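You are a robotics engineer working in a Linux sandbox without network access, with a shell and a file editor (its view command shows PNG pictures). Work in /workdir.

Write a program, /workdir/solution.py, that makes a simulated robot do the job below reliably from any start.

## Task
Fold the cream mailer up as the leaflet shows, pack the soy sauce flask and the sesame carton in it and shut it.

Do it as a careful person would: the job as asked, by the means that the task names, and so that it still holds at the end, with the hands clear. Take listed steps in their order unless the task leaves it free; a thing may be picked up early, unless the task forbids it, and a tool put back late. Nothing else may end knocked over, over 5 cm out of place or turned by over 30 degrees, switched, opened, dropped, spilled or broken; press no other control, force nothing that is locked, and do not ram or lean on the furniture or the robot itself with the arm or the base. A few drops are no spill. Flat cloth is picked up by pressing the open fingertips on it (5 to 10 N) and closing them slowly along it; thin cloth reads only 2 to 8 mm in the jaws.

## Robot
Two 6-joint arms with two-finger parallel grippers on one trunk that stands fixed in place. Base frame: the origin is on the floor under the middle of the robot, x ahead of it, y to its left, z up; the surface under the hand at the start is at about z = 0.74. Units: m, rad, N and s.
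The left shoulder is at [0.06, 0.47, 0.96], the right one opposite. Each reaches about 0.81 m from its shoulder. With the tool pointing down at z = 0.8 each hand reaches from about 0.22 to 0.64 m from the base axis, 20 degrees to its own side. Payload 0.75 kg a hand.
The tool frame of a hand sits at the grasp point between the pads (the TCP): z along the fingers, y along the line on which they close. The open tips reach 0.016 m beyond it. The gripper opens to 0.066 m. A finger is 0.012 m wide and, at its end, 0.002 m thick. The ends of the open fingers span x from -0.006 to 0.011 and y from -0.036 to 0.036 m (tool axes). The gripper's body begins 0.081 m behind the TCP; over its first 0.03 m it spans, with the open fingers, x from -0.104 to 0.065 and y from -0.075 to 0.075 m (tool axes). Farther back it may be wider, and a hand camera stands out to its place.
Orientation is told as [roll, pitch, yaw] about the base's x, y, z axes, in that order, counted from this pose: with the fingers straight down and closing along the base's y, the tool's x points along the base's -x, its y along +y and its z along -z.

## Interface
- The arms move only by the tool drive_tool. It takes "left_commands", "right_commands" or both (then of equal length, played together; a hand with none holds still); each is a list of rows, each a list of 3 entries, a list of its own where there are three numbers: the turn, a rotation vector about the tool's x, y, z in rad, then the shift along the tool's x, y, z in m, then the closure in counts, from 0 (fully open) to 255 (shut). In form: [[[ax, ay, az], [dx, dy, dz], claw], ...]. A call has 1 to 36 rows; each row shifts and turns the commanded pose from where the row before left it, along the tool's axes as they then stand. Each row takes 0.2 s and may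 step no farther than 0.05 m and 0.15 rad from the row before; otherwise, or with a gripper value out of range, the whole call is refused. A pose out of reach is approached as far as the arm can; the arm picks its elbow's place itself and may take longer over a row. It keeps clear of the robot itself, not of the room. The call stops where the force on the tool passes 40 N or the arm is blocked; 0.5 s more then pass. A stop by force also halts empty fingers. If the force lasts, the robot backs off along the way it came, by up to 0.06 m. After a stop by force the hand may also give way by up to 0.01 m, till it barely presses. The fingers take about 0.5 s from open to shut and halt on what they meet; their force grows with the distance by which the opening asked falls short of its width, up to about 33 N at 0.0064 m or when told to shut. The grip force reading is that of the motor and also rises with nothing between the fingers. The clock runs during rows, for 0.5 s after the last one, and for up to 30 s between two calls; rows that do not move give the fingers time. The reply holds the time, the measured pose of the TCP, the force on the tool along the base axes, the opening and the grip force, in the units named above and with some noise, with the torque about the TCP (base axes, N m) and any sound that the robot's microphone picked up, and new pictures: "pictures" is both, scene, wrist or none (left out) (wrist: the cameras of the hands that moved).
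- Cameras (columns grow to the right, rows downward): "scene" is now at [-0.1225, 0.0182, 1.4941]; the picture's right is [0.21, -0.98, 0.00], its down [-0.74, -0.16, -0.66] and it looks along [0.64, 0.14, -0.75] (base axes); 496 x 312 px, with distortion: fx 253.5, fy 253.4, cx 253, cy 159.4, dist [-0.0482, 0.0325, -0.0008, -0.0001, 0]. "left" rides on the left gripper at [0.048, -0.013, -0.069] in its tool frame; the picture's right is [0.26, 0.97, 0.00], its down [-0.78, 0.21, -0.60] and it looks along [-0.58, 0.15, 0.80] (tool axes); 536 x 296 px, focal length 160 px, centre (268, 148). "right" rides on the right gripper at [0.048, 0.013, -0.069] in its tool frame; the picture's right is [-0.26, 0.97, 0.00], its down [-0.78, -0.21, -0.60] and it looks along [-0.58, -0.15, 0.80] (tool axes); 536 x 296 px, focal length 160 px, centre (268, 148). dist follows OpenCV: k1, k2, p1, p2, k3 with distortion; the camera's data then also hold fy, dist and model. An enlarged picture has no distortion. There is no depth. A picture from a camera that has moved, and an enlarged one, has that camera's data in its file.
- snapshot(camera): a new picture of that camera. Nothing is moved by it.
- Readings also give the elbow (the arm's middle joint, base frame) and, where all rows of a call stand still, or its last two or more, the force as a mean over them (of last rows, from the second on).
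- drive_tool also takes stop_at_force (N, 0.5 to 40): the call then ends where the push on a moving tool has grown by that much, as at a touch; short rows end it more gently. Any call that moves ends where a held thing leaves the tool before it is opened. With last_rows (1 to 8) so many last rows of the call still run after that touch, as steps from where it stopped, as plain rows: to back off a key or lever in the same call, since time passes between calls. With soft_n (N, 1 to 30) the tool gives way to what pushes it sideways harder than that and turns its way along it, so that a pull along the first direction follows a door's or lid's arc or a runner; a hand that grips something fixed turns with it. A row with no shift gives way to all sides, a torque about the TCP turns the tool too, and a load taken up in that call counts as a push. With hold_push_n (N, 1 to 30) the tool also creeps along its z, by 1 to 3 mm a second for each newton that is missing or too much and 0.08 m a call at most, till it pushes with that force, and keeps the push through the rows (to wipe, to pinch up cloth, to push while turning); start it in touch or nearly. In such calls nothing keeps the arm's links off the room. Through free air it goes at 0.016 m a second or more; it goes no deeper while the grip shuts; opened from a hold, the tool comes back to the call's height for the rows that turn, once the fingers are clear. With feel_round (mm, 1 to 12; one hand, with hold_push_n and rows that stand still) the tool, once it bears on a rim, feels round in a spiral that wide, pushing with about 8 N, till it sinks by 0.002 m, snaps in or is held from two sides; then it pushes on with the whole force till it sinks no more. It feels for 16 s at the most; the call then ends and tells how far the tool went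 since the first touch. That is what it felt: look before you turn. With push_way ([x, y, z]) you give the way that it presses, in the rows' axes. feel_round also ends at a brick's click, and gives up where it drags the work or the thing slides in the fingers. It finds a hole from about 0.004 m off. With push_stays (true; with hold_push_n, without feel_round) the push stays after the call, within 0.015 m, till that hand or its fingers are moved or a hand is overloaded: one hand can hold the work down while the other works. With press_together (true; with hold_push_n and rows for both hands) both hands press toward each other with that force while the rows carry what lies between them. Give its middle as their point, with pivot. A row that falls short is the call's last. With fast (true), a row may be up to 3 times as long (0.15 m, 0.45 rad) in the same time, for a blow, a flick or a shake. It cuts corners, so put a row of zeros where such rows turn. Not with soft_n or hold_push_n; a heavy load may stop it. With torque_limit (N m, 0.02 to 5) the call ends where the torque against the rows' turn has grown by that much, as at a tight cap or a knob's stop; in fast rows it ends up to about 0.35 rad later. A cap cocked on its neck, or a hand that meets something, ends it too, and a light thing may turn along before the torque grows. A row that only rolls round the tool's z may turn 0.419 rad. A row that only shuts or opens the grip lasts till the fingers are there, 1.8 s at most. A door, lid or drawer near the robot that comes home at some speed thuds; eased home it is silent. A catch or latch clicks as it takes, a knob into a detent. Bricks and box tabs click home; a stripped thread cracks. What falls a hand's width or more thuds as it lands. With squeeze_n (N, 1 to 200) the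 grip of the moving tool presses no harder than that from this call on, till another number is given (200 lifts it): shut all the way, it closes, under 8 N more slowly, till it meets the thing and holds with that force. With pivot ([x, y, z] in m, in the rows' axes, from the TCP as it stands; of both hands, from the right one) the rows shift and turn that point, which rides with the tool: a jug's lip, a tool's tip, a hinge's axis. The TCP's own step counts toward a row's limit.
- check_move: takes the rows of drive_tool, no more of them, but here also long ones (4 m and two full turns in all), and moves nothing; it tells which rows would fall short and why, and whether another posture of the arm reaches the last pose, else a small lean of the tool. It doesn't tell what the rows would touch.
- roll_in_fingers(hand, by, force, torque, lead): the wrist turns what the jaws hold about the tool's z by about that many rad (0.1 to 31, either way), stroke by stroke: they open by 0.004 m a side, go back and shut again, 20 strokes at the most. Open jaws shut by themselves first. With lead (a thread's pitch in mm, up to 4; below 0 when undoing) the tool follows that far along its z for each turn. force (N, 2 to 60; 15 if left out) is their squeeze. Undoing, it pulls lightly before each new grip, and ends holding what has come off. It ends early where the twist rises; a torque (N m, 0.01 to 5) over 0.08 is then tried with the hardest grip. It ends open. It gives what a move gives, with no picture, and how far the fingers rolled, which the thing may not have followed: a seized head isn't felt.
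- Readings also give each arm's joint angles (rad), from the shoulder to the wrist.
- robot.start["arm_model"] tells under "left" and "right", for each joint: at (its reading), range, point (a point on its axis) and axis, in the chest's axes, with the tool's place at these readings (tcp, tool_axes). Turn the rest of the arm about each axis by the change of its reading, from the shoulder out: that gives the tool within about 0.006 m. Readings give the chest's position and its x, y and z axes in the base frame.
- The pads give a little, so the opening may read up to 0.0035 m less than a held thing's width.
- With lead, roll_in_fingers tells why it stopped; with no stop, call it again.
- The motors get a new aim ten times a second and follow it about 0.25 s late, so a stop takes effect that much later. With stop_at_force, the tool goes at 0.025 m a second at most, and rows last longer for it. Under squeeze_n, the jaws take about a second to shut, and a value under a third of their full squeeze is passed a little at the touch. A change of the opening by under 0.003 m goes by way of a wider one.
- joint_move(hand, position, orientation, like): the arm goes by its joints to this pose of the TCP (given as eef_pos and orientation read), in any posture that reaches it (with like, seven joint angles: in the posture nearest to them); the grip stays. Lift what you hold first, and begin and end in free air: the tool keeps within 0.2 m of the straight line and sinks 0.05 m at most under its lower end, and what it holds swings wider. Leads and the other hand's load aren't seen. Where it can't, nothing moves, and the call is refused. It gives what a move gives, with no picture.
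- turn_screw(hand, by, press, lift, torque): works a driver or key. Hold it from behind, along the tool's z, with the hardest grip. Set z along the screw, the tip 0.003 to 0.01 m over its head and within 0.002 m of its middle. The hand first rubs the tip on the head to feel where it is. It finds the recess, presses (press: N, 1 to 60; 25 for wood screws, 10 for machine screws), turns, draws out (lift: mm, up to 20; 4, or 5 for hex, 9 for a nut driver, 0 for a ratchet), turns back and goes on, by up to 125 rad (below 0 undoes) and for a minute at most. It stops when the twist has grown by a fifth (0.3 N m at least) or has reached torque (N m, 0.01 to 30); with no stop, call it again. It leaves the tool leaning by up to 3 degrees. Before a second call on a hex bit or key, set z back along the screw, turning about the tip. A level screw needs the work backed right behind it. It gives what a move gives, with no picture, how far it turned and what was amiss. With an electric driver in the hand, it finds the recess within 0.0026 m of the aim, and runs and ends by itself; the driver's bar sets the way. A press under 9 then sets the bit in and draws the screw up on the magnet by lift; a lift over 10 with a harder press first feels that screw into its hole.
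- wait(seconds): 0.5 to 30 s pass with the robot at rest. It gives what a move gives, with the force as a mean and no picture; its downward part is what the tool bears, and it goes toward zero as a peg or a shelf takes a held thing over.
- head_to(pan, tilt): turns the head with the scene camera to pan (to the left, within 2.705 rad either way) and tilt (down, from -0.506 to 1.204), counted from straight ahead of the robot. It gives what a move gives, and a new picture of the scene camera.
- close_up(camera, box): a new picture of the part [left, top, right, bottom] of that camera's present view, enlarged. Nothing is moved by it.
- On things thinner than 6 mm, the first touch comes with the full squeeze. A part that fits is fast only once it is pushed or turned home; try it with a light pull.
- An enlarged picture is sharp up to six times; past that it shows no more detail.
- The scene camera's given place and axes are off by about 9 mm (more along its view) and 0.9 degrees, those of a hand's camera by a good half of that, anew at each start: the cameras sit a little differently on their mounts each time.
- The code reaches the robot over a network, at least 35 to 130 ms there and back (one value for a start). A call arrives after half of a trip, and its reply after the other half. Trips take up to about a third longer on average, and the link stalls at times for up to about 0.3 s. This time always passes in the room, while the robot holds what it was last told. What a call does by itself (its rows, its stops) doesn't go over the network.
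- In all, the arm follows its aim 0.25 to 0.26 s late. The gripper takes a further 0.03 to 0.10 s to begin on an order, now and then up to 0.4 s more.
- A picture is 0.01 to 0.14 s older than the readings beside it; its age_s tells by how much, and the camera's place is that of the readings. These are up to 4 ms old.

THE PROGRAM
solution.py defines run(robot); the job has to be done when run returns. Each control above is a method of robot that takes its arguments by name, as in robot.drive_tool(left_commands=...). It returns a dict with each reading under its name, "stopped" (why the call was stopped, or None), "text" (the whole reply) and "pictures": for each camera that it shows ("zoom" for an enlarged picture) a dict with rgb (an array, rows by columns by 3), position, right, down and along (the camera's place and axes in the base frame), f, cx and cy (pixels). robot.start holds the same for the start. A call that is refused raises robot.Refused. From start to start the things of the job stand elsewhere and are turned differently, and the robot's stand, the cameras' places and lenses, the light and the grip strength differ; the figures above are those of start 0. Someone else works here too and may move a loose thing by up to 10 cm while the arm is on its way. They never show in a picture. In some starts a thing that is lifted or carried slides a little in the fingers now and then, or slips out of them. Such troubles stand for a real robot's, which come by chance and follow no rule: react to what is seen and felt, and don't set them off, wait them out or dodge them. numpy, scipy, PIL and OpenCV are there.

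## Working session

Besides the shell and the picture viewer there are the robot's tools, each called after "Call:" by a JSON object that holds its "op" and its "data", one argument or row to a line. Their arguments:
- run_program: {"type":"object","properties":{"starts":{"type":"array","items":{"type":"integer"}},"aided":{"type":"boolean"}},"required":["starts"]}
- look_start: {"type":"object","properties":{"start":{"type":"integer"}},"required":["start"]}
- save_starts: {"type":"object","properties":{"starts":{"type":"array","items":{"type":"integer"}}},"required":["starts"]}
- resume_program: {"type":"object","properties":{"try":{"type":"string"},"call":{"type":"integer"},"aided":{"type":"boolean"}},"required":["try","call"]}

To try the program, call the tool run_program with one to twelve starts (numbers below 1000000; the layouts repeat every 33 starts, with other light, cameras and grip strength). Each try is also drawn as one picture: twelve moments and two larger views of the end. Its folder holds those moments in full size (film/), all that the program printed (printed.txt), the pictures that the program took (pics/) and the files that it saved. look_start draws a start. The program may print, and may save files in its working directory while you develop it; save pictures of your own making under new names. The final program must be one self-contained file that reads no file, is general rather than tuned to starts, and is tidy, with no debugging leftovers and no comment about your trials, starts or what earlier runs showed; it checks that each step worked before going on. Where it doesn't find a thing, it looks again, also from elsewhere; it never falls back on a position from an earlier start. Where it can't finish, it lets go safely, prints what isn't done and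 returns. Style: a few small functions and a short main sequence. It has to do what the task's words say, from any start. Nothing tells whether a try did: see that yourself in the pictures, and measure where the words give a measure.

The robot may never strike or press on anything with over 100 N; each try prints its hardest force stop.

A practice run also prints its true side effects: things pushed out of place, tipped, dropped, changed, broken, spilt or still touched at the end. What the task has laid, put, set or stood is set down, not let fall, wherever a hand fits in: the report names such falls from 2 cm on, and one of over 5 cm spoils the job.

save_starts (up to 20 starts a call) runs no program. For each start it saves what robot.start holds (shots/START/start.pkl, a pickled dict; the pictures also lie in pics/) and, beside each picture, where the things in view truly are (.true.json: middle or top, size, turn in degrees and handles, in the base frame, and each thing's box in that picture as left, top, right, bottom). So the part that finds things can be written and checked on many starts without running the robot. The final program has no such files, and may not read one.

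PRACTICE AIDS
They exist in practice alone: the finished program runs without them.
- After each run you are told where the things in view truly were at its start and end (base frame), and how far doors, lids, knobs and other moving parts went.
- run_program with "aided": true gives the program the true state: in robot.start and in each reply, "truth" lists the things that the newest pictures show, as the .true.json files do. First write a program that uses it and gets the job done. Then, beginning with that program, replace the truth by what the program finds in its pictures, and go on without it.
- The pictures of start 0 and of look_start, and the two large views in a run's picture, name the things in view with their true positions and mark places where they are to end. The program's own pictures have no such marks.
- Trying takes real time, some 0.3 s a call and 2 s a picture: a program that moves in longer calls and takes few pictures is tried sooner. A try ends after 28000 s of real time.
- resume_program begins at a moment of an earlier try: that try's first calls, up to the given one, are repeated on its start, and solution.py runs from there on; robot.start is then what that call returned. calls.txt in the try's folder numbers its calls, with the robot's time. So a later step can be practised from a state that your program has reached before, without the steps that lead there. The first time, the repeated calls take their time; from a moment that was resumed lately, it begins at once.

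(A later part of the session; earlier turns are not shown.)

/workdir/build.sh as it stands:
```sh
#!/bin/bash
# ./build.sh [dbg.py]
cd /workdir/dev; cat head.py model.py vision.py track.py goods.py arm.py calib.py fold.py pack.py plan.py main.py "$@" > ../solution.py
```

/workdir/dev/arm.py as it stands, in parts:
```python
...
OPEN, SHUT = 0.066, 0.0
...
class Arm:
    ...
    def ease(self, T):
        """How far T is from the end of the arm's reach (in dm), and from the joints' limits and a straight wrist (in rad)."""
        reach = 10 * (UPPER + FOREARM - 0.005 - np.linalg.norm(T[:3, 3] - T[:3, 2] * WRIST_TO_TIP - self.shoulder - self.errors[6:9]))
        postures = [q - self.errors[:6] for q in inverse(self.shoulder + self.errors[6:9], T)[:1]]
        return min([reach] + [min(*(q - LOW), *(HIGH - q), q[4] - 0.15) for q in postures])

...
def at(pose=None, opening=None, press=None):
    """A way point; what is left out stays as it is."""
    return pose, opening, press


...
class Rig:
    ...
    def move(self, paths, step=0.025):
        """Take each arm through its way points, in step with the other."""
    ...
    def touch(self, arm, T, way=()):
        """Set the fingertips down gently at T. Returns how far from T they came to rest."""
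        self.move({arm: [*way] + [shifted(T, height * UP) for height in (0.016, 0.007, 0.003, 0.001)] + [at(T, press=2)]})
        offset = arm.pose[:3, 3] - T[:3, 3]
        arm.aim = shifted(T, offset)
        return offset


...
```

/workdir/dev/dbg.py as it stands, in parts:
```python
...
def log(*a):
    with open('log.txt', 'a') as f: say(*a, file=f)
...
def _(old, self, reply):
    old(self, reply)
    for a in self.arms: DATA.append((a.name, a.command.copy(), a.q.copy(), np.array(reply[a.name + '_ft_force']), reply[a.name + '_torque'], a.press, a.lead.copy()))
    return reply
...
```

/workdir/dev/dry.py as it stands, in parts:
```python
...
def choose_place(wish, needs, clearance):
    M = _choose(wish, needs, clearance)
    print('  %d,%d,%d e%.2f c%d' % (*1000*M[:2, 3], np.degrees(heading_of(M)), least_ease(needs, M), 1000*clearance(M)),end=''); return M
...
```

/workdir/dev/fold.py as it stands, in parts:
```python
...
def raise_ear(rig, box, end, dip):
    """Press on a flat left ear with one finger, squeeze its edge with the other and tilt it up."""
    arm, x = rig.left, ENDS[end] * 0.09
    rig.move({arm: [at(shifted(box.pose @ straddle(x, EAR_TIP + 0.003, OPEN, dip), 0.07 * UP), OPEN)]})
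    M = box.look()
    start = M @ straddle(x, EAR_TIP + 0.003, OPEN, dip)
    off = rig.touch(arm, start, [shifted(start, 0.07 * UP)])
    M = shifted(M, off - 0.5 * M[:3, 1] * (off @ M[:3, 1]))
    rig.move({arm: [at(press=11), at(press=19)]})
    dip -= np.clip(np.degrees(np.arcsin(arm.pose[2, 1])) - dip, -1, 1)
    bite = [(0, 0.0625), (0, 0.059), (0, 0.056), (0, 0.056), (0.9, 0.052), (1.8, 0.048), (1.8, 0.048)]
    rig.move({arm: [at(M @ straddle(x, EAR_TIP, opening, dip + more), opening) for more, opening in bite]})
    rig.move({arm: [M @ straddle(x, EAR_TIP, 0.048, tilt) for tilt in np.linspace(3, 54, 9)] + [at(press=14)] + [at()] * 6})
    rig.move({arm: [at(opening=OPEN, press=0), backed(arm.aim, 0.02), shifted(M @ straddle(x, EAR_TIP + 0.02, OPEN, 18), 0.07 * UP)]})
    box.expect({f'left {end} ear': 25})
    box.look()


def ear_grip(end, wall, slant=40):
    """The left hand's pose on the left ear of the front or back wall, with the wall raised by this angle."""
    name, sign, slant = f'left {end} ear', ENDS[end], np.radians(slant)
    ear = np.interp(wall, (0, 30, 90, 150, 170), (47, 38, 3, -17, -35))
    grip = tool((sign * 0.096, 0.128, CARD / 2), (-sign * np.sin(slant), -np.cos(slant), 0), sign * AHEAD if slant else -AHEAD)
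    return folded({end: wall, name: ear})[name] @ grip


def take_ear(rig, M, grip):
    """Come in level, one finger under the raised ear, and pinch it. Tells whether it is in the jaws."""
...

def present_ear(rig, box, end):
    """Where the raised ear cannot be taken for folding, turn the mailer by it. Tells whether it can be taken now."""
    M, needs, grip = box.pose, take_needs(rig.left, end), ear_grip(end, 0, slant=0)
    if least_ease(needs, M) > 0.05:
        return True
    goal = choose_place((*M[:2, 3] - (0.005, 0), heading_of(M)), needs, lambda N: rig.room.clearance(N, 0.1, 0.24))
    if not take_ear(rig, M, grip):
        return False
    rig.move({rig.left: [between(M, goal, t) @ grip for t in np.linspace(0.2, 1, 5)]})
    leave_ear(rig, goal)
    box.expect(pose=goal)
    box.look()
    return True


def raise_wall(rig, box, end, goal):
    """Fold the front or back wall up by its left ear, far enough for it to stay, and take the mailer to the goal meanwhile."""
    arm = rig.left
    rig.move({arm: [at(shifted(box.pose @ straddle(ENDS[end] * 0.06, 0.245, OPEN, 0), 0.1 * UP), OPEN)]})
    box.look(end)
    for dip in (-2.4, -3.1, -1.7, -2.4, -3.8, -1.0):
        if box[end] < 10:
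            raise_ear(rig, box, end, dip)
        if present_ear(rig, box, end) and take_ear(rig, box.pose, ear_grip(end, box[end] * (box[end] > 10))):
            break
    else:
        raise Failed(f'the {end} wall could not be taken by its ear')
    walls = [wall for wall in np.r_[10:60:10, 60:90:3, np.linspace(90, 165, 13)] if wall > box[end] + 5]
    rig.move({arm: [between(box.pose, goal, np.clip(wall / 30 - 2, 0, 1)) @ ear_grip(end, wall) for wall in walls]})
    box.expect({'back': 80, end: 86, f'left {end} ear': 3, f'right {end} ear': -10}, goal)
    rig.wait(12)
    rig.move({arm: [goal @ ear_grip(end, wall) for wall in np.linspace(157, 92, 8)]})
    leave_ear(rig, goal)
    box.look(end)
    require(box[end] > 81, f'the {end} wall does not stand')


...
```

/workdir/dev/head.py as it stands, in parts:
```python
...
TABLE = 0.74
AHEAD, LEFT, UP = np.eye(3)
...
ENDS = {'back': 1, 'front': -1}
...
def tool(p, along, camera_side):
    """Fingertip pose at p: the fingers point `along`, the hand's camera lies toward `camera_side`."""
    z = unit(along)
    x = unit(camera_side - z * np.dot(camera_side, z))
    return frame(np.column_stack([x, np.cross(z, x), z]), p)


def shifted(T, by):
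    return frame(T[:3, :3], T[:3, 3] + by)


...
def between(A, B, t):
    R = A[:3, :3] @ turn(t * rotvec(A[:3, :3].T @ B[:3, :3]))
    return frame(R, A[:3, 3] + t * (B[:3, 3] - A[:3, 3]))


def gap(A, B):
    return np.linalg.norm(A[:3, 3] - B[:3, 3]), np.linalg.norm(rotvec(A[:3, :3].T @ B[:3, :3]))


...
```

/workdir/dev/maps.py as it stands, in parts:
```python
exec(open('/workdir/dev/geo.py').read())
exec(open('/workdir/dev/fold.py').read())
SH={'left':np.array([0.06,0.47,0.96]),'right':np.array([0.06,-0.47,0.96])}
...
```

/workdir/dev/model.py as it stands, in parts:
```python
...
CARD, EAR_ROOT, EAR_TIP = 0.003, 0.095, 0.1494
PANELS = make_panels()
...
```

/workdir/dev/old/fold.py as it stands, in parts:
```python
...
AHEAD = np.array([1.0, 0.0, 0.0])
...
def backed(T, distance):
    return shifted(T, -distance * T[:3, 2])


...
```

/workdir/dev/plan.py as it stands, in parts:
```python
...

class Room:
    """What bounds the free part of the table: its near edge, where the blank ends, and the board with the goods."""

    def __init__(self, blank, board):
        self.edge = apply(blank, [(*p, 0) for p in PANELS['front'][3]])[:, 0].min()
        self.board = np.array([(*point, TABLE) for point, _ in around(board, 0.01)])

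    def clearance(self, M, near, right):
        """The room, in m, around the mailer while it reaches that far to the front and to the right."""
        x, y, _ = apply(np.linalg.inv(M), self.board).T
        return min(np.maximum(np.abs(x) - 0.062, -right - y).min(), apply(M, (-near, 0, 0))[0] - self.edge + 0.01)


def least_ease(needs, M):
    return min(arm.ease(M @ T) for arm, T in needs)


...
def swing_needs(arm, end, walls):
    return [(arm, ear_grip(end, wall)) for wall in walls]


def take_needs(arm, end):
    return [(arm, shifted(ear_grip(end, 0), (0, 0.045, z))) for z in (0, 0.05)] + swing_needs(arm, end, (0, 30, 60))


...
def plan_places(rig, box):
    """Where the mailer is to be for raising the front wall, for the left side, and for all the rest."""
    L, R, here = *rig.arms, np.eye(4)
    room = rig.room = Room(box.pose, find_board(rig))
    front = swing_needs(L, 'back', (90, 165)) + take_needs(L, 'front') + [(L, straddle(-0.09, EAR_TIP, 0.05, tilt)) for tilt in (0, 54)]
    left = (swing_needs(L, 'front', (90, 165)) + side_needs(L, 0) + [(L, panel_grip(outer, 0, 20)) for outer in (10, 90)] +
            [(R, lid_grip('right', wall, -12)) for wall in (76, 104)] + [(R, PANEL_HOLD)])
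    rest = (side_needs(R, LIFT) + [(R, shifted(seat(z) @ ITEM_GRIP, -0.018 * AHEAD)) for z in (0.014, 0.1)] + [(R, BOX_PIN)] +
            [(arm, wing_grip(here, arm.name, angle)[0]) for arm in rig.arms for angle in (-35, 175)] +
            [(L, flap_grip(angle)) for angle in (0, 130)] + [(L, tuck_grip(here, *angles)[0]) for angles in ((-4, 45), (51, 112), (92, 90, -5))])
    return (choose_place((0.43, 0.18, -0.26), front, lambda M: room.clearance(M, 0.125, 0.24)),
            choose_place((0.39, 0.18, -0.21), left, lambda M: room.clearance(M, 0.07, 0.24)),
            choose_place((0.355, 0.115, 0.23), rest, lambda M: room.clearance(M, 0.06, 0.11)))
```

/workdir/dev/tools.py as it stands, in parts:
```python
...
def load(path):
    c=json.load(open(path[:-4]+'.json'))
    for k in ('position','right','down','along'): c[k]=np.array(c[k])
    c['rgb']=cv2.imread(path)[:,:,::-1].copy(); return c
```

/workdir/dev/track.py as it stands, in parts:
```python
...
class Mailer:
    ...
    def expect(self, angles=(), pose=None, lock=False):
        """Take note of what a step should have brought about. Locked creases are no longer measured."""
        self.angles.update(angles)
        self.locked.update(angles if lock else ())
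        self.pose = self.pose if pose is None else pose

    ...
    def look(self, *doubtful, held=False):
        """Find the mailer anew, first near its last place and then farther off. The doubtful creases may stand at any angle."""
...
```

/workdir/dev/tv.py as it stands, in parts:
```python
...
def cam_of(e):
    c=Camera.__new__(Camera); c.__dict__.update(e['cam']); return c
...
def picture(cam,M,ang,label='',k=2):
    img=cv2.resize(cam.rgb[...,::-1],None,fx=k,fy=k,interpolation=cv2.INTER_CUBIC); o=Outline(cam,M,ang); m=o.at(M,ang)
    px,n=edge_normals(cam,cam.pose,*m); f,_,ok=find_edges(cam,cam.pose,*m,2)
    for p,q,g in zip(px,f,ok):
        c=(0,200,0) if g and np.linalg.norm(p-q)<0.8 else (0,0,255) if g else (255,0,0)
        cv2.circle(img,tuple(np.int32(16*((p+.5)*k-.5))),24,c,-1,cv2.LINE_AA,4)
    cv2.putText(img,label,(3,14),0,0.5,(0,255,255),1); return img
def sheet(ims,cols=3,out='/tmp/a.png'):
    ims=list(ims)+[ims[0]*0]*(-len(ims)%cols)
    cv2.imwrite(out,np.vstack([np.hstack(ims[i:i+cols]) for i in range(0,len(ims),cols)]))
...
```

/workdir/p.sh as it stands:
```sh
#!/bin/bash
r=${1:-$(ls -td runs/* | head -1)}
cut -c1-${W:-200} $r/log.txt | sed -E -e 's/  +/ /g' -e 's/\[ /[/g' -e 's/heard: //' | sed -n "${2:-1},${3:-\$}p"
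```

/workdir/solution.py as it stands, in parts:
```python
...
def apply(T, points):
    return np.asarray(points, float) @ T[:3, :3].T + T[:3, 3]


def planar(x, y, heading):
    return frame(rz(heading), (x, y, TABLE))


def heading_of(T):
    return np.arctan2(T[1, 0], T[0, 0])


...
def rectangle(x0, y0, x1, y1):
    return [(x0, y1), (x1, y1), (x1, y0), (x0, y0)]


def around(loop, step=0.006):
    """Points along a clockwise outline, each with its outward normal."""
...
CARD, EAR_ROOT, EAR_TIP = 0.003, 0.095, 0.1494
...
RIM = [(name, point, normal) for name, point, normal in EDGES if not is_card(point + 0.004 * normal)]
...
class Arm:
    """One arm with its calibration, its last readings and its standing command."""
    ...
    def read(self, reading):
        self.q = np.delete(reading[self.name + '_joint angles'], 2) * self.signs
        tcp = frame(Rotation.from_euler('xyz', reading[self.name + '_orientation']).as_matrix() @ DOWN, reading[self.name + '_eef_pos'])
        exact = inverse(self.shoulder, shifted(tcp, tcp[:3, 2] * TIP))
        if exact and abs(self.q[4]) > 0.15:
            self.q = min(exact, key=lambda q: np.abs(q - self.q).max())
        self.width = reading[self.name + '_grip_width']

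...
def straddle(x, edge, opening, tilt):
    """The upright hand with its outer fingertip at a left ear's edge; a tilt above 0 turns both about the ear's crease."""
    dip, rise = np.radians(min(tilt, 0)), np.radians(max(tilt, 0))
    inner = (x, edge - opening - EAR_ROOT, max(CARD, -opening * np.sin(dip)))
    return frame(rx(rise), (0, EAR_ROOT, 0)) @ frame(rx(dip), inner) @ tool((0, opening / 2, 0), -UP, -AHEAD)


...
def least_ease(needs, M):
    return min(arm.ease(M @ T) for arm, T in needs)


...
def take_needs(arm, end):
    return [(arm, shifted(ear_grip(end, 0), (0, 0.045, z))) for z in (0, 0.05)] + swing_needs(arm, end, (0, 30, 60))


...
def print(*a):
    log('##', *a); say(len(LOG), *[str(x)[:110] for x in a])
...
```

```bash
cd /workdir; export OMP_NUM_THREADS=1; ./build.sh; cat > /tmp/e.py <<'E'
import pickle
exec(open('/workdir/solution.py').read())
LAY=pickle.load(open('/workdir/dev/layouts.pkl','rb'))
print(list(LAY[0]))
for n,l in LAY.items():
    st=pickle.load(open(f'/workdir/shots/{n}/start.pkl','rb')); L=Arm('left',st)
    m=l['cream mailer']; M=planar(*m['centre'][:2],np.radians(m['yaw']+90))
    bite=[(L, straddle(0.09, EAR_TIP, 0.05, tilt)) for tilt in (0, 54)]
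    pts=apply(M,[(*p,0) for _,p,_ in RIM])
    f,c=l['soy sauce flask'],l['sesame carton']
    B=apply(planar(*(np.add(f['centre'],c['centre'])/2)[:2],np.radians(f['yaw']-3)),[(*p,0) for p,_ in around(rectangle(-.085,-.085,.085,.085),0.01)])
    print(n,M[:2,3].round(2),round(np.degrees(heading_of(M))),'bite %.2f take %.2f'%(least_ease(bite,M),least_ease(take_needs(L,'back'),M)),'x %.2f..%.2f'%(pts[:,0].min(),pts[:,0].max()),'board %.3f'%np.linalg.norm(pts[:,None,:2]-B[None,:,:2],axis=2).min(),B.mean(0)[:2].round(2))
E
python3 /tmp/e.py; python3 -c "
import json
for t in json.load(open('/workdir/shots/9/pics/000_scene.true.json'))['things' if 0 else slice(None)]:
    if 'mailer' not in t['name']: print(t)
" 2>&1 | cut -c1-300; ls shots/9/pics
```

```text
['cream mailer', 'soy sauce flask', 'cream mailer inside', 'sesame carton', 'cream mailer front wall', 'cream mailer left front ear', 'cream mailer left outer wall', 'cream mailer right front ear', 'cream mailer back wall', 'cream mailer right outer wall', 'cream mailer left wall top', 'cream mailer left back ear', 'cream mailer right wall top', 'yellow board', 'cream mailer right back ear', 'cream mailer left inner wall']
0 [0.38 0.13] 27 bite 0.08 take 0.22 x 0.22..0.68 board 0.003 [ 0.45 -0.19]
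1 [0.36 0.13] -1 bite 0.04 take 0.08 x 0.24..0.66 board 0.081 [ 0.38 -0.3 ]
2 [0.37 0.18] 28 bite 0.19 take 0.28 x 0.21..0.67 board 0.094 [ 0.39 -0.24]
3 [0.3  0.16] -11 bite 0.26 take 0.16 x 0.16..0.61 board 0.161 [ 0.35 -0.32]
4 [0.37 0.22] 18 bite 0.24 take 0.26 x 0.22..0.68 board 0.125 [ 0.43 -0.24]
5 [0.37 0.22] 15 bite 0.25 take 0.26 x 0.22..0.68 board 0.016 [ 0.42 -0.14]
6 [0.35 0.27] 25 bite 0.36 take 0.37 x 0.19..0.65 board 0.127 [ 0.34 -0.17]
7 [0.32 0.21] -17 bite 0.32 take 0.01 x 0.17..0.63 board 0.177 [ 0.36 -0.3 ]
8 [0.33 0.12] 5 bite 0.11 take 0.17 x 0.20..0.64 board 0.093 [ 0.42 -0.32]
9 [0.47 0.29] 26 bite 0.07 take 0.12 x 0.31..0.77 board 0.198 [ 0.58 -0.23]
10 [0.37 0.18] 10 bite 0.17 take 0.20 x 0.23..0.68 board 0.071 [ 0.4  -0.22]
11 [0.34 0.14] 21 bite 0.17 take 0.26 x 0.19..0.65 board 0.083 [ 0.33 -0.26]
12 [0.3 0.1] 15 bite 0.17 take 0.27 x 0.15..0.60 board 0.050 [ 0.38 -0.27]
13 [0.35 0.24] -25 bite 0.33 take -0.25 x 0.18..0.65 board 0.146 [ 0.4  -0.23]
14 [0.27 0.13] -20 bite 0.22 take 0.08 x 0.12..0.58 board 0.102 [ 0.39 -0.27]
15 [0.32 0.12] 28 bite 0.21 take 0.34 x 0.15..0.62 board 0.052 [ 0.44 -0.27]
16 [0.36 0.13] 19 bite 0.10 take 0.21 x 0.20..0.66 board 0.056 [ 0.36 -0.25]
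17 [0.36 0.16] 27 bite 0.18 take 0.28 x 0.20..0.66 board 0.151 [ 0.35 -0.3 ]
18 [0.34 0.27] -12 bite 0.37 take 0.03 x 0.19..0.64 board 0.016 [ 0.39 -0.1 ]
19 [0.28 0.18] -13 bite 0.32 take 0.20 x 0.13..0.59 board 0.088 [ 0.36 -0.22]
Traceback (most recent call last):
  File "<string>", line 3, in <module>
    for t in json.load(open('/workdir/shots/9/pics/000_scene.true.json'))['things' if 0 else slice(None)]:
             ~~~~~~~~~~~~~~~~~~~~~~~~~~~~~~~~~~~~~~~~~~~~~~~~~~~~~~~~~~~~^^^^^^^^^^^^^^^^^^^^^^^^^^^^^^^^
KeyError: slice(None, None, None)
000_left.json
000_left.png
000_left.true.json
000_right.json
000_right.png
000_right.true.json
000_scene.json
000_scene.png
000_scene.true.json
```

```bash
cd /workdir; python3 - <<'E'
s=open('dev/fold.py').read()
a=s.index('def present_ear'); b=s.index('def raise_wall')
s=s[:a]+'''def present_ear(rig, box, end):
    """Draw the mailer under the left fingertips till that hand reaches a wall's ear with ease."""
    arm, needs, x = rig.left, ear_needs(rig.left, end), ENDS[end] * 0.05 - 0.03
    grip = tool((x, 0.05, CARD), -UP, -AHEAD)
    for _ in range(3):
        M = box.pose
        if least_ease(needs, M) > 0.12:
            return
        goal = choose_place((*M[:2, 3], heading_of(M)), needs, lambda N: rig.room.clearance(N, FLAT if end == 'back' else HALF_FLAT))
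        if np.all(np.less(gap(M, goal), (0.008, 0.04))):
            return
        rig.touch(arm, M @ grip, [at(shifted(M @ grip, 0.1 * UP), OPEN)])
        rig.move({arm: [at(press=12)] + [between(M, goal, t) @ grip for t in np.linspace(0.125, 1, 8)] + [at(press=6), at(press=3), at(press=0)]})
        rig.move({arm: [shifted(arm.aim, 0.1 * UP)]})
        box.expect(pose=goal)
        box.look()


'''+s[b:]
s=s.replace('''        if box[end] < 10:
            raise_ear(rig, box, end, dip)
        if present_ear(rig, box, end) and take_ear(rig, box.pose, ear_grip(end, box[end] * (box[end] > 10))):
            break
''','''        wall = box[end] * (box[end] > 10)
        if not wall:
            present_ear(rig, box, end)
        if (wall or raise_ear(rig, box, end, dip)) and take_ear(rig, box.pose, ear_grip(end, wall)):
            break
''')
s=s.replace('''    rig.move({arm: [at(opening=OPEN, press=0), backed(arm.aim, 0.02), shifted(M @ straddle(x, EAR_TIP + 0.02, OPEN, 18), 0.07 * UP)]})
    box.expect({f'left {end} ear': 25})
    box.look()
''','''    caught = arm.width > 0.0
    rig.move({arm: [at(opening=OPEN, press=0), backed(arm.aim, 0.02), shifted(M @ straddle(x, EAR_TIP + 0.02, OPEN, 18), 0.07 * UP)]})
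    box.expect({f'left {end} ear': 25 * caught})
    box.look()
    return caught
''')
s=s.replace('''squeeze its edge with the other and tilt it up."""''','''squeeze its edge with the other and tilt it up. Tells whether it came along."""''')
s=s.replace('''def ear_grip(end, wall, slant=40):''','def ear_grip(end, wall):').replace("ENDS[end], np.radians(slant)\n","ENDS[end], np.radians(40)\n").replace("sign * AHEAD if slant else -AHEAD)","sign * AHEAD)")
open('dev/fold.py','w').write(s)
s=open('dev/plan.py').read()
a=s.index('class Room'); b=s.index('def least_ease')
s=s[:a]+'''# What the mailer covers as it is folded: strips that reach so far to the front, the back and the right.
BOX = [(-0.06, 0.06, 0.11)]
WALLS_UP = [(-0.065, 0.065, 0.24)]
HALF_FLAT = WALLS_UP + [(-0.125, 0, 0.15)]
FLAT = HALF_FLAT + [(0, 0.22, 0.15), (0, 0.3, 0.085)]


class Room:
    """The part of the table known to be free: as near and as far as the blank lay, and beside the board with the goods."""

    def __init__(self, blank, board):
        self.near = apply(blank, [(*p, 0) for p in PANELS['front'][3]])[:, 0].min() - 0.01
        self.far = apply(blank, (0.325, 0, 0))[0]
        self.board = np.array([(*point, TABLE) for point, _ in around(board, 0.01)])

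    def clearance(self, M, strips):
        """The room around the mailer, in m."""
        x, y, _ = apply(np.linalg.inv(M), self.board).T
        return min(min(np.max([front - x, x - back, -right - y], 0).min(), M[0, 3] + front * M[0, 0] - self.near,
                       self.far - M[0, 3] - back * M[0, 0]) for front, back, right in strips)


'''+s[b:]
s=s.replace('''def take_needs(arm, end):
    return [(arm, shifted(ear_grip(end, 0), (0, 0.045, z))) for z in (0, 0.05)] + swing_needs(arm, end, (0, 30, 60))
''','''def ear_needs(arm, end):
    return ([(arm, straddle(ENDS[end] * 0.09, EAR_TIP, 0.05, tilt)) for tilt in (0, 54)] +
            [(arm, shifted(ear_grip(end, 0), (0, 0.045, z))) for z in (0, 0.05)] + swing_needs(arm, end, (0, 30, 60)))
''')
s=s.replace("take_needs(L, 'front') + [(L, straddle(-0.09, EAR_TIP, 0.05, tilt)) for tilt in (0, 54)]","ear_needs(L, 'front')")
s=s.replace("room.clearance(M, 0.125, 0.24)","room.clearance(M, HALF_FLAT)").replace("room.clearance(M, 0.07, 0.24)","room.clearance(M, WALLS_UP)").replace("room.clearance(M, 0.06, 0.11)","room.clearance(M, BOX)")
open('dev/plan.py','w').write(s)
E
export OMP_NUM_THREADS=1; ./build.sh; time python3 dev/dry.py 2>&1 | cut -c1-220
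```

```text
== 0  430,180,-14 e0.34 c26  390,180,-12 e0.20 c23  355,115,13 e0.19 c80  370,157,33 e0.18 c16  grip tilt 0 e0.55  grip tilt 0 e0.64  time 393
!! near soy sauce flask shut_lid
== 1  430,180,-14 e0.34 c84  390,180,-12 e0.20 c101  355,115,13 e0.19 c71  366,170,3 e0.15 c16  grip tilt 0 e0.66  grip tilt 0 e0.67  time 396
== 2  430,180,-14 e0.34 c69  390,180,-12 e0.20 c70  355,115,13 e0.19 c89  grip tilt 0 e0.63  grip tilt 0 e0.54  time 385
== 3  430,180,-14 e0.34 c127  390,180,-12 e0.20 c153  355,115,13 e0.19 c146  grip tilt 0 e0.76  grip tilt 0 e0.75  time 386
== 4  430,180,-14 e0.34 c53  390,180,-12 e0.20 c60  355,115,13 e0.19 c81  grip tilt 0 e0.64  grip tilt 0 e0.77  time 384
== 5  411,195,-26 e0.24 c18  379,199,-17 e0.18 c13  355,115,13 e0.19 c40  grip tilt 0 e0.48  grip tilt 0 e0.71  time 395
!! near soy sauce flask shut_lid
!! near sesame carton shut_lid
== 6  430,180,-14 e0.34 c24  390,184,-13 e0.20 c17  355,115,13 e0.19 c50  grip tilt 0 e0.75  grip tilt 0 e0.82  time 390
!! near soy sauce flask roll
!! near soy sauce flask shut_lid
== 7  430,180,-14 e0.34 c129  390,180,-12 e0.20 c122  355,115,13 e0.19 c133  310,211,-8 e0.18 c23  grip tilt 0 e0.87  grip tilt 0 e0.85  time 402
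== 8  430,180,-14 e0.34 c121  390,180,-12 e0.20 c138  355,115,13 e0.19 c108  331,132,7 e0.15 c19  grip tilt 0 e0.73  grip tilt 0 e0.55  time 398
== 9  444,180,-16 e0.28 c18  390,180,-12 e0.20 c19  381,100,12 e0.18 c15  448,295,27 e0.16 c31  grip tilt 11 e0.36  grip tilt 0 e0.56  time 394
== 10  430,180,-14 e0.34 c43  390,180,-12 e0.20 c49  355,115,13 e0.19 c78  grip tilt 0 e0.70  grip tilt 0 e0.76  time 388
== 11  430,180,-14 e0.34 c113  390,180,-12 e0.20 c108  355,115,13 e0.19 c112  grip tilt 0 e0.80  grip tilt 0 e0.74  time 385
== 12  430,180,-14 e0.34 c105  390,180,-12 e0.20 c103  355,115,13 e0.19 c155  grip tilt 0 e0.73  grip tilt 0 e0.82  time 387
== 13  430,180,-14 e0.34 c78  390,180,-12 e0.20 c74  355,115,13 e0.19 c113  320,240,-8 e0.15 c14  grip tilt 0 e0.66  grip tilt 0 e0.53  time 396
== 14  430,180,-14 e0.34 c86  390,180,-12 e0.20 c106  355,115,13 e0.19 c158  267,131,-14 e0.18 c22  grip tilt 0 e0.73  grip tilt 0 e0.56  time 399
== 15  430,180,-14 e0.34 c101  390,180,-12 e0.20 c95  355,115,13 e0.19 c142  grip tilt 0 e0.60  grip tilt 0 e0.65  time 390
!! platform raise_wall left
== 16  430,180,-14 e0.34 c104  390,180,-12 e0.20 c98  355,115,13 e0.19 c97  348,141,21 e0.17 c32  grip tilt 0 e0.63  grip tilt 0 e0.75  time 398
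== 17  430,180,-14 e0.34 c113  390,180,-12 e0.20 c130  355,115,13 e0.19 c100  grip tilt 0 e0.82  grip tilt 0 e0.75  time 385
== 18  462,237,-17 e0.21 c13  332,237,-16 e0.09 c0  331,134,8 e0.17 c13  329,271,-3 e0.18 c19!! fast joint roll right [61. 38. 93. 32. 16. 28.]
  grip tilt 0 e0.51  grip tilt -7 e0.45  time 393
!! platform hold_panel right
!! platform leave_panel right
!! near sesame carton shut_lid
== 19  430,180,-14 e0.34 c42  390,180,-12 e0.20 c36  355,115,13 e0.19 c112  grip tilt 0 e0.60  grip tilt 0 e0.57  time 387
!! near sesame carton shut_lid
real	2m4.852s
user	2m4.133s
sys	0m0.403s
```

```bash
cd /workdir; sed -i "s/^SHOW = .*/SHOW = {'raise_ear', 'present_ear', 'take_ear', 'roll', 'put', 'shut_lid', 'raise_left_side', 'take_wall', 'fold_right_ears', 'fold_wing'}/; s/a.press, a.lead.copy()))/a.press, a.lead.copy(), a.width, G.get('t')))/" dev/dbg.py; ./build.sh dbg.py
```

```text
(no output)
```

Call:
{"op": "run_program", "data": {
  "starts": [9,13,18],
  "aided": true
}}

```text
start 9: the program ran to its end; ended at 395 s after 204 calls; force stops 0; side effects: none; picture: runs/059_start9/film.png
truly, at the start (base frame, m): cream mailer middle [0.471, 0.287, 0.741], turned -64.0 degrees; soy sauce flask middle [0.619, -0.222, 0.759], turned -172.0 degrees; cream mailer inside top [0.474, 0.289, 0.743], turned -64.0 degrees; sesame carton middle [0.533, -0.233, 0.758], turned -179.0 degrees; cream mailer front wall middle [0.388, 0.248, 0.741], turned to 0.0 degrees (shut 90.0, open 0.0); cream mailer right front ear middle [0.441, 0.139, 0.741], turned to -0.0 degrees (shut 90.0, open 0.0); cream mailer left front ear middle [0.336, 0.357, 0.741], turned to -0.0 degrees (shut 90.0, open 0.0); cream mailer left outer wall middle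 [0.414, 0.406, 0.741], turned to -0.0 degrees (shut 90.0, open 0.0); cream mailer left wall top middle [0.398, 0.44, 0.741], turned to 0.0 degrees (shut 90.0, open 0.0); cream mailer right inner wall middle [0.56, 0.103, 0.741], turned to 0.0 degrees (shut 90.0, open 0.0); yellow board middle [0.577, -0.224, 0.744], turned -175.0 degrees; cream mailer right wall top middle [0.544, 0.135, 0.741], turned to 0.0 degrees (shut 90.0, open 0.0); cream mailer right outer wall middle [0.528, 0.169, 0.741], turned to -0.0 degrees (shut 90.0, open 0.0); cream mailer back wall middle [0.554, 0.328, 0.741], turned to -0.0 degrees (shut 90.0, open 0.0); cream mailer left inner wall middle [0.382, 0.472, 0.741], turned to 0.0 degrees (shut 90.0, open 0.0); cream mailer left back ear middle [0.5, 0.436, 0.741], turned to 0.0 degrees (shut 90.0, open 0.0)
truly, at the end (base frame, m): cream mailer middle [0.387, 0.18, 0.741], turned -100.0 degrees; soy sauce flask middle [0.619, -0.222, 0.759], turned -172.0 degrees; cream mailer inside top [0.391, 0.179, 0.743], turned -100.0 degrees; sesame carton middle [0.533, -0.233, 0.758], turned -179.0 degrees; cream mailer left lid wing middle [0.471, 0.279, 0.866], turned to 0.5 degrees (shut 90.0, open 0.0); cream mailer left wall top middle [0.403, 0.274, 0.809], turned to 83.7 degrees (shut 90.0, open 0.0); cream mailer left outer wall middle [0.403, 0.277, 0.775], turned to 89.6 degrees (shut 90.0, open 0.0); cream mailer left inner wall middle [0.402, 0.27, 0.776], turned to 95.7 degrees (shut 90.0, open 0.0); cream mailer tuck flap middle [0.458, 0.168, 0.953], turned to -1.3 degrees (shut 90.0, open 0.0); cream mailer front wall middle [0.327, 0.19, 0.775], turned to 87.1 degrees (shut 90.0, open 0.0); cream mailer lid middle [0.452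, 0.169, 0.866], turned to 0.6 degrees (shut 90.0, open 0.0); cream mailer back wall middle [0.447, 0.17, 0.775], turned to 86.3 degrees (shut 90.0, open 0.0); cream mailer right lid wing middle [0.434, 0.058, 0.866], turned to 0.3 degrees (shut 90.0, open 0.0)
truly, parts that move: cream mailer front wall turns from 90 (shut) to 0 (open) degrees: 0 at the start, -0.2 to 146.6 on the way, 87.1 at the end; cream mailer right front ear turns from 90 (shut) to 0 (open) degrees: -0 at the start, -24 to 0.2 on the way, -10.7 at the end; cream mailer left front ear turns from 90 (shut) to 0 (open) degrees: -0 at the start, -22.9 to 161.9 on the way, 89.5 at the end; cream mailer left outer wall turns from 90 (shut) to 0 (open) degrees: -0 at the start, -0 to 90.4 on the way, 89.6 at the end; cream mailer left wall top turns from 90 (shut) to 0 (open) degrees: 0 at the start, -0.1 to 98.7 on the way, 83.7 at the end; cream mailer right inner wall turns from 90 (shut) to 0 (open) degrees: 0 at the start, 0 to 1.1 on the way, 0.3 at the end; cream mailer right wall top turns from 90 (shut) to 0 (open) degrees: 0 at the start, -0.5 to 1.9 on the way, -0.4 at the end; cream mailer right outer wall turns from 90 (shut) to 0 (open) degrees: -0 at the start, -0.1 to 7.1 on the way, 0 at the end
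59 roll_right_side: the mailer was lost from sight
66 roll_right_side: the mailer was lost from sight
73 roll_right_side: the mailer was lost from sight
74 Not done: folding the mailer, packing the flask, packing the carton, shutting the mailer (the mailer was lost

start 13: the program ran to its end; ended at 575 s after 312 calls; force stops 0; side effects: none; picture: runs/059_start13/film.png
truly, at the start (base frame, m): cream mailer middle [0.347, 0.24, 0.741], turned -115.0 degrees; soy sauce flask middle [0.36, -0.224, 0.759], turned -10.0 degrees; cream mailer inside top [0.35, 0.238, 0.743], turned -115.0 degrees; sesame carton middle [0.446, -0.241, 0.758], turned -17.0 degrees; yellow board middle [0.402, -0.236, 0.744], turned -13.0 degrees; cream mailer right outer wall middle [0.291, 0.12, 0.741], turned to -0.0 degrees (shut 90.0, open 0.0); cream mailer right wall top middle [0.276, 0.087, 0.741], turned to 0.0 degrees (shut 90.0, open 0.0); cream mailer right front ear middle [0.213, 0.168, 0.741], turned to -0.0 degrees (shut 90.0, open 0.0); cream mailer right inner wall middle [0.26, 0.054, 0.741], turned to 0.0 degrees (shut 90.0, open 0.0); cream mailer right back ear middle [0.378, 0.092, 0.741], turned to 0.0 degrees (shut 90.0, open 0.0); cream mailer right lid wing middle [0.466, 0.061, 0.741], turned to 0.0 degrees (shut 90.0, open 0.0); cream mailer front wall middle [0.263, 0.279, 0.741], turned to 0.0 degrees (shut 90.0, open 0.0); cream mailer back wall middle [0.431, 0.201, 0.741], turned to -0.0 degrees (shut 90.0, open 0.0); cream mailer lid middle [0.513, 0.163, 0.741], turned to -0.0 degrees (shut 90.0, open 0.0); cream mailer left front ear middle [0.315, 0.388, 0.741], turned to -0.0 degrees (shut 90.0, open 0.0); cream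 mailer left outer wall middle [0.402, 0.36, 0.741], turned to -0.0 degrees (shut 90.0, open 0.0)
truly, at the end (base frame, m): cream mailer middle [0.329, 0.13, 0.741], turned -77.0 degrees; soy sauce flask middle [0.331, 0.132, 0.754], turned -167.0 degrees; cream mailer inside top [0.333, 0.131, 0.743], turned -77.0 degrees; sesame carton middle [0.446, -0.241, 0.758], turned -17.0 degrees; cream mailer left wall top middle [0.307, 0.223, 0.809], turned to 83.6 degrees (shut 90.0, open 0.0); cream mailer left outer wall middle [0.307, 0.227, 0.775], turned to 89.6 degrees (shut 90.0, open 0.0); cream mailer left back ear middle [0.338, 0.23, 0.773], turned to 89.5 degrees (shut 90.0, open 0.0); cream mailer left inner wall middle [0.308, 0.22, 0.776], turned to 95.7 degrees (shut 90.0, open 0.0); cream mailer left front ear middle [0.272, 0.215, 0.776], turned to 89.5 degrees (shut 90.0, open 0.0); cream mailer left lid wing middle [0.311, 0.211, 0.782], turned to 101.3 degrees (shut 90.0, open 0.0); yellow board middle [0.402, -0.236, 0.744], turned -13.0 degrees; cream mailer lid middle [0.329, 0.131, 0.806], turned to 91.2 degrees (shut 90.0, open 0.0); cream mailer back wall middle [0.386, 0.144, 0.775], turned to 91.1 degrees (shut 90.0, open 0.0); cream mailer tuck flap middle [0.274, 0.118, 0.774], turned to 88.3 degrees (shut 90.0, open 0.0); cream mailer front wall middle [0.268, 0.117, 0.775], turned to 84.4 degrees (shut 90.0, open 0.0)
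truly, parts that move: cream mailer right outer wall turns from 90 (shut) to 0 (open) degrees: -0 at the start, -0.6 to 90.4 on the way, 89.6 at the end; cream mailer right wall top turns from 90 (shut) to 0 (open) degrees: 0 at the start, -0.5 to 90.1 on the way, 89.1 at the end; cream mailer right front ear turns from 90 (shut) to 0 (open) degrees: -0 at the start, -27.5 to 151.3 on the way, 89.5 at the end; cream mailer right inner wall turns from 90 (shut) to 0 (open) degrees: 0 at the start, 0 to 109.8 on the way, 90.3 at the end; cream mailer right back ear turns from 90 (shut) to 0 (open) degrees: 0 at the start, -23.1 to 135 on the way, 89.5 at the end; cream mailer right lid wing turns from 90 (shut) to 0 (open) degrees: 0 at the start, 0 to 172 on the way, 103.2 at the end; cream mailer front wall turns from 90 (shut) to 0 (open) degrees: 0 at the start, 0 to 147.7 on the way, 84.4 at the end; cream mailer back wall turns from 90 (shut) to 0 (open) degrees: -0 at the start, -0 to 146 on the way, 91.1 at the end

start 18: the program ran to its end; ended at 339 s after 174 calls; force stops 0; side effects: none; picture: runs/059_start18/film.png
truly, at the start (base frame, m): cream mailer middle [0.337, 0.267, 0.741], turned -102.0 degrees; soy sauce flask middle [0.431, -0.107, 0.759], turned 165.0 degrees; cream mailer inside top [0.341, 0.266, 0.743], turned -102.0 degrees; sesame carton middle [0.347, -0.084, 0.758], turned 158.0 degrees; cream mailer right inner wall middle [0.293, 0.066, 0.741], turned to 0.0 degrees (shut 90.0, open 0.0); cream mailer right wall top middle [0.301, 0.102, 0.741], turned to 0.0 degrees (shut 90.0, open 0.0); yellow board middle [0.39, -0.093, 0.744], turned 162.0 degrees; cream mailer front wall middle [0.247, 0.286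, 0.741], turned to 0.0 degrees (shut 90.0, open 0.0); cream mailer left outer wall middle [0.365, 0.396, 0.741], turned to -0.0 degrees (shut 90.0, open 0.0); cream mailer right outer wall middle [0.309, 0.138, 0.741], turned to -0.0 degrees (shut 90.0, open 0.0); cream mailer left front ear middle [0.273, 0.405, 0.741], turned to -0.0 degrees (shut 90.0, open 0.0); cream mailer back wall middle [0.427, 0.247, 0.741], turned to -0.0 degrees (shut 90.0, open 0.0); cream mailer left wall top middle [0.372, 0.432, 0.741], turned to 0.0 degrees (shut 90.0, open 0.0); cream mailer left back ear middle [0.451, 0.366, 0.741], turned to 0.0 degrees (shut 90.0, open 0.0); cream mailer right back ear middle [0.4, 0.129, 0.741], turned to 0.0 degrees (shut 90.0, open 0.0); cream mailer right front ear middle [0.222, 0.168, 0.741], turned to -0.0 degrees (shut 90.0, open 0.0)
truly, at the end (base frame, m): cream mailer middle [0.351, 0.23, 0.741], turned -115.0 degrees; soy sauce flask middle [0.431, -0.108, 0.759], turned 165.0 degrees; cream mailer inside top [0.355, 0.228, 0.743], turned -115.0 degrees; sesame carton middle [0.347, -0.085, 0.758], turned 158.0 degrees; cream mailer left front ear middle [0.352, 0.335, 0.78], turned to 89.9 degrees (shut 90.0, open 0.0); cream mailer left lid wing middle [0.474, 0.296, 0.864], turned to 0.4 degrees (shut 90.0, open 0.0); cream mailer front wall middle [0.288, 0.259, 0.773], turned to 71.8 degrees (shut 90.0, open 0.0); cream mailer tuck flap middle [0.442, 0.188, 0.949], turned to -0.0 degrees (shut 90.0, open 0.0); cream mailer left wall top middle [0.423, 0.383, 0.742], turned to 0.2 degrees (shut 90.0, open 0.0); cream mailer left back ear middle [0.428, 0.3, 0.778], turned to 87.8 degrees (shut 90.0, open 0.0); cream mailer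 left inner wall middle [0.438, 0.416, 0.742], turned to 0.4 degrees (shut 90.0, open 0.0); cream mailer left outer wall middle [0.407, 0.35, 0.742], turned to 0.0 degrees (shut 90.0, open 0.0); cream mailer lid middle [0.427, 0.195, 0.864], turned to 0.5 degrees (shut 90.0, open 0.0); cream mailer back wall middle [0.411, 0.202, 0.774], turned to 78.3 degrees (shut 90.0, open 0.0); cream mailer right front ear middle [0.234, 0.151, 0.771], turned to -9.0 degrees (shut 90.0, open 0.0); cream mailer right lid wing middle [0.38, 0.093, 0.864], turned to 0.2 degrees (shut 90.0, open 0.0)
truly, parts that move: cream mailer right inner wall turns from 90 (shut) to 0 (open) degrees: 0 at the start, 0 to 0.3 on the way, 0.2 at the end; cream mailer right wall top turns from 90 (shut) to 0 (open) degrees: 0 at the start, -0.3 to 0 on the way, -0.3 at the end; cream mailer front wall turns from 90 (shut) to 0 (open) degrees: 0 at the start, -0.1 to 145.5 on the way, 71.8 at the end; cream mailer left outer wall turns from 90 (shut) to 0 (open) degrees: -0 at the start, -0 to 2.2 on the way, 0 at the end; cream mailer right outer wall turns from 90 (shut) to 0 (open) degrees: -0 at the start, -0.1 to 2.9 on the way, 0.1 at the end; cream mailer left front ear turns from 90 (shut) to 0 (open) degrees: -0 at the start, -20.7 to 152.4 on the way, 89.9 at the end; cream mailer back wall turns from 90 (shut) to 0 (open) degrees: -0 at the start, -0 to 145.7 on the way, 78.3 at the end; cream mailer left wall top turns from 90 (shut) to 0 (open) degrees: 0 at the start, 0 to 10.5 on the way, 0.2 at the end
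43 raise_left_side: the right arm cannot reach [0.395 0.114 0.875]
48 raise_left_side: the right arm cannot reach [0.399 0.125 0.874]
53 raise_left_side: the right arm cannot reach [0.402 0.133 0.873]
54 Not done: folding the mailer, packing the flask, packing the carton, shutting the mailer (the right arm cannot
```

```bash
cd /workdir; W=150 ./p.sh runs/059_start9 5 80
```

```text
 place [0.456 0.18 ] -16.0 ease 0.28 clear 0.015
 place [0.401 0.18 ] -13.0 ease 0.20 clear 0.017
 place [0.396 0.096] 12.0 ease 0.19 clear 0.017
4 LOOK raise_wall:941 67s d=-0,-0,0.0 t0 | L60,212,102 w66.2 fit 0.94 b?-0 
 place [0.458 0.294] 26.0 ease 0.16 clear 0.025
5 present_ear:931 76s d=-14,15,0.3 t0 | L2,68,3 w65.9 
6 present_ear:932 78s d=-14,16,0.4 t0 | L1,71,104 w66.0 
7 LOOK present_ear:934 78s d=-0,0,-0.1 t0 | L16,55,104 w66.0 fit 0.86 
8 raise_ear:878 80s d=-1,0,-0.3 t0 | L90,119,72 w66.0 
9 LOOK raise_ear:879 80s d=-1,0,-0.3 t0 | L90,119,72 w66.0 fit 0.92 
10 raise_ear:883 85s d=-1,0,-0.3 t0 | L88,120,1 w65.9 
11 raise_ear:886 88s d=0,-3,0.2 t0 | L88,122,2 w51.8 
12 raise_ear:887 92s d=-0,-3,0.3 t0 lbe=57 | L88,109,26 w49.4 
13 raise_ear:889 95s d=-0,-4,0.5 t0 lbe=26 | L88,134,84 w65.9 
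14 LOOK raise_ear:891 95s d=-0,0,0.2 t0 | L88,138,84 w65.9 fit 0.87 
15 take_ear:906 102s d=-0,0,0.2 t0 | L94,116,27 w49.6 
16 take_ear:907 104s d=-0,-5,-0.5 t0 lbe=46 | L96,115,28 w1.9 
17 LOOK raise_wall:956 132s d=-1,-1,-0.0 t0 lbe=4 b=87 rbe=-12 | L49,176,77 w45.2 fit 0.74 b?87 
18 LOOK raise_wall:941 138s d=-1,-1,-0.0 t0 | L-60,211,103 w64.9 fit 0.72 f?-0 
19 raise_ear:878 141s d=-1,-1,-0.0 t0 | L-90,119,73 w64.9 
20 LOOK raise_ear:879 141s d=-1,-1,-0.1 t0 | L-89,119,73 w64.9 fit 0.70 
21 raise_ear:883 146s d=-1,-1,-0.1 t0 | L-91,119,2 w64.8 
22 raise_ear:886 148s d=0,-3,0.3 t0 | L-92,119,2 w53.0 
23 raise_ear:887 152s d=1,-2,1.0 t0 lfe=58 | L-91,107,27 w49.2 
24 raise_ear:889 155s d=1,-2,1.0 t0 lfe=27 | L-92,133,85 w66.1 
25 LOOK raise_ear:891 155s d=-1,-1,-0.3 t0 | L-90,136,85 w66.1 fit 0.70 
26 take_ear:906 161s d=-1,-1,-0.1 t0 | L-98,116,25 w50.5 
27 take_ear:907 162s d=-0,-4,0.2 t0 lfe=46 b=82 | L-97,116,28 w1.9 
28 LOOK raise_wall:956 190s d=-1,-1,-0.1 t0 lfe=4 f=87 rfe=-11 | L-51,179,78 w45.1 fit 0.85 f?87 
29 LOOK fold_left_ears:1004 190s d=-1,-1,-0.1 t0 | L-51,179,78 w45.1 fit 0.87 
30 LOOK hold_panel:970 200s d=-1,-1,0.1 t0 | L-53,179,80 w45.1 R0,-189,6 w65.9 fit 0.82 
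31 LOOK fold_left_ears:1009 217s d=-1,-1,0.0 t0 lbe=90 | L31,162,103 w0.0 R0,-189,6 w65.9 fit 0.84 lbe?90 
32 LOOK fold_left_ears:1009 234s d=-1,-1,0.0 t0 lfe=96 | L-30,162,104 w0.0 R0,-189,6 w65.9 fit 0.83 lfe?97 rbe?-17 
33 LOOK raise_left_side:1049 238s d=-1,-1,-0.3 t0 | L-29,162,105 w0.0 R0,-189,125 w66.0 fit 0.87 lo?1 
34 raise_left_side:1051 246s d=-1,-1,-0.9 t1 b=78 | L-28,162,106 w0.0 R85,-66,132 w2.0 
35 LOOK raise_left_side:1053 246s d=-2,-1,-0.1 t1 | L-31,162,106 w0.0 R86,-65,132 w2.0 fit 0.87 
36 raise_left_side:1055 250s d=-6,-5,1.0 t10 b=83 ro=6 | L-31,162,106 w0.0 R77,-87,142 w2.0 
37 raise_left_side:1058 254s d=-7,-5,1.0 t10 li=9 lt=9 | L-21,195,69 w2.0 R76,-87,142 w2.0 
38 raise_left_side:1061 259s d=-6,-5,0.7 t1 lo=86 f=74 | L-17,85,109 w2.0 R80,-66,134 w2.0 
39 raise_left_side:1063 261s d=-8,-3,-0.2 t0 fl=-7 b=88 | L-17,84,109 w2.0 R55,-66,134 w1.8 
40 raise_left_side:1064 262s d=-7,-2,0.2 t0 fl=-1 | L-17,83,109 w2.0 R59,-64,134 w1.9 
41 raise_left_side:1065 265s d=-7,-2,0.2 t0 | L-16,83,109 w2.0 R60,-173,149 w39.7 
42 raise_left_side:1066 268s d=-13,-1,-1.3 t0 li=1 lt=1 lo=48 ro=0 | L-20,164,85 w39.9 R59,-174,150 w39.7 
43 raise_left_side:1067 269s d=-13,-1,-1.3 t0 | L-29,191,129 w39.9 R59,-174,150 w39.7 
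44 LOOK raise_left_side:1069 269s d=-1,-0,-0.2 t0 | L-22,191,129 w39.9 R74,-172,150 w39.7 fit 0.79 lo?49 
45 LOOK roll_left_side:1138 269s d=-1,-0,-0.2 t0 | L-22,191,129 w39.9 R74,-172,150 w39.7 fit 0.77 lo?49 
46 LOOK hold_panel:970 278s d=-1,-1,-0.2 t0 | L-21,189,131 w39.9 R-2,-191,6 w65.7 fit 0.74 
47 LOOK nudge_front:1081 285s d=-1,-1,-0.2 t0 f=88 | L-92,48,130 w0.1 R-2,-191,6 w65.8 fit 0.67 
48 roll:1118 295s d=-0,-1,-0.2 t0 lt=99 lo=90 li=43 | L-23,85,42 w29.6 R-2,-191,5 w65.8 
 STOP row 10 (left ): the held thing left the tool; the commanded pose is no
49 roll:1120 299s d=-2,-1,0.4 t0 lfe=90 li=109 lt=69 | L-19,94,28 w13.0 R-2,-191,5 w65.8 
50 roll:1123 301s d=-2,-1,0.5 t0 | L-19,93,28 w9.7 R-2,-191,5 w65.8 
 STOP row 5 (left ): the held thing left the tool; the commanded pose is now
51 roll:1126 304s d=-2,-1,0.4 t0 li=97 lt=83 | L-19,94,11 w9.6 R-2,-191,5 w65.8 click, click
52 roll:1127 306s d=-2,-1,0.4 t0 | L-22,95,8 w12.4 R-2,-191,5 w65.8 
53 relocate 310s d=-2,-1,0.7 t0 | L-37,95,88 w30.1 R-3,-192,121 w65.9 fit 0.40 
54 relocate 310s d=-2,-1,0.7 t0 | L-37,95,88 w30.1 R-3,-192,121 w65.9 fit 0.43 
55 relocate 310s d=-2,-1,0.8 t0 | L-37,95,88 w30.1 R-2,-192,121 w65.9 fit 0.41 
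56 relocate 310s d=-2,-1,0.8 t0 | L-37,95,88 w30.1 R-2,-192,121 w65.9 fit 0.44 
57 relocate 310s d=-2,-1,0.8 t0 | L-37,94,88 w30.1 R-3,-192,121 w65.9 fit 0.41 
58 relocate 310s d=-2,-1,0.8 t0 | L-37,94,88 w30.1 R-3,-192,121 w65.9 fit 0.43 
## roll_right_side: the mailer was lost from sight
59 before let_go 310s d=-2,-1,0.8 t0 | L-37,95,88 w30.1 R-3,-192,121 w65.9 
60 relocate 339s d=-3,-1,0.6 t0 | L-150,248,263 w55.4 fit 0.49 
61 relocate 339s d=-3,-1,0.6 t0 | L-150,248,263 w55.4 fit 0.57 
62 relocate 339s d=-1,-1,-0.2 t0 | L-145,251,263 w55.4 fit 0.48 
63 relocate 339s d=-1,-1,-0.2 t0 | L-145,251,263 w55.4 fit 0.54 
64 relocate 339s d=1,-1,-0.5 t0 | L-142,252,263 w55.4 fit 0.48 
65 relocate 339s d=1,-1,-0.5 t0 | L-142,252,263 w55.4 fit 0.52 
## roll_right_side: the mailer was lost from sight
66 before let_go 339s d=0,-1,-0.4 t0 | L-143,251,263 w55.4 
67 relocate 368s d=0,-1,-0.4 t0 | L-145,252,261 w66.0 fit 0.49 
68 relocate 368s d=0,-1,-0.4 t0 | L-145,252,261 w66.0 fit 0.53 
69 relocate 368s d=0,-1,-0.4 t0 | L-145,252,261 w66.0 fit 0.49 
70 relocate 368s d=0,-1,-0.4 t0 | L-145,252,261 w66.0 fit 0.53 
71 relocate 368s d=0,-1,-0.5 t0 | L-145,252,261 w66.0 fit 0.50 
```

```bash
cd /workdir; cat > v.py <<'E'
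"view log pictures: v.py run [o] idx...  (o = overlay of the model's edges)"
import sys
exec(open('/workdir/dev/tv.py').read())
a=sys.argv[1:]; run=a.pop(0); ov=bool(a and a[0]=='o' and a.pop(0))
LOG=pickle.load(open(run+'/log.pkl','rb')); ims=[]
for i in map(int,a):
    e=LOG[i]; cam=cam_of(e)
    if ov:
        M,ang=e['found'][:2] if 'found' in e else (e['M'],e['angles'])
        ims.append(picture(cam,M,ang,f"{i} {e['label']}",k=1.3 if len(a)>1 else 2))
    else:
        img=cam.rgb[...,::-1].copy(); cv2.putText(img,f"{i} {e['label']}",(3,14),0,0.5,(0,0,255),1); ims.append(img)
H=max(i.shape[0] for i in ims); W=max(i.shape[1] for i in ims)
ims=[np.pad(i,((0,H-i.shape[0]),(0,W-i.shape[1]),(0,0))) for i in ims]
sheet(ims,3 if len(ims)>4 and not ov else min(2,len(ims)))
E
python3 v.py runs/059_start9 o 53 60
```

```text
(no output)
```

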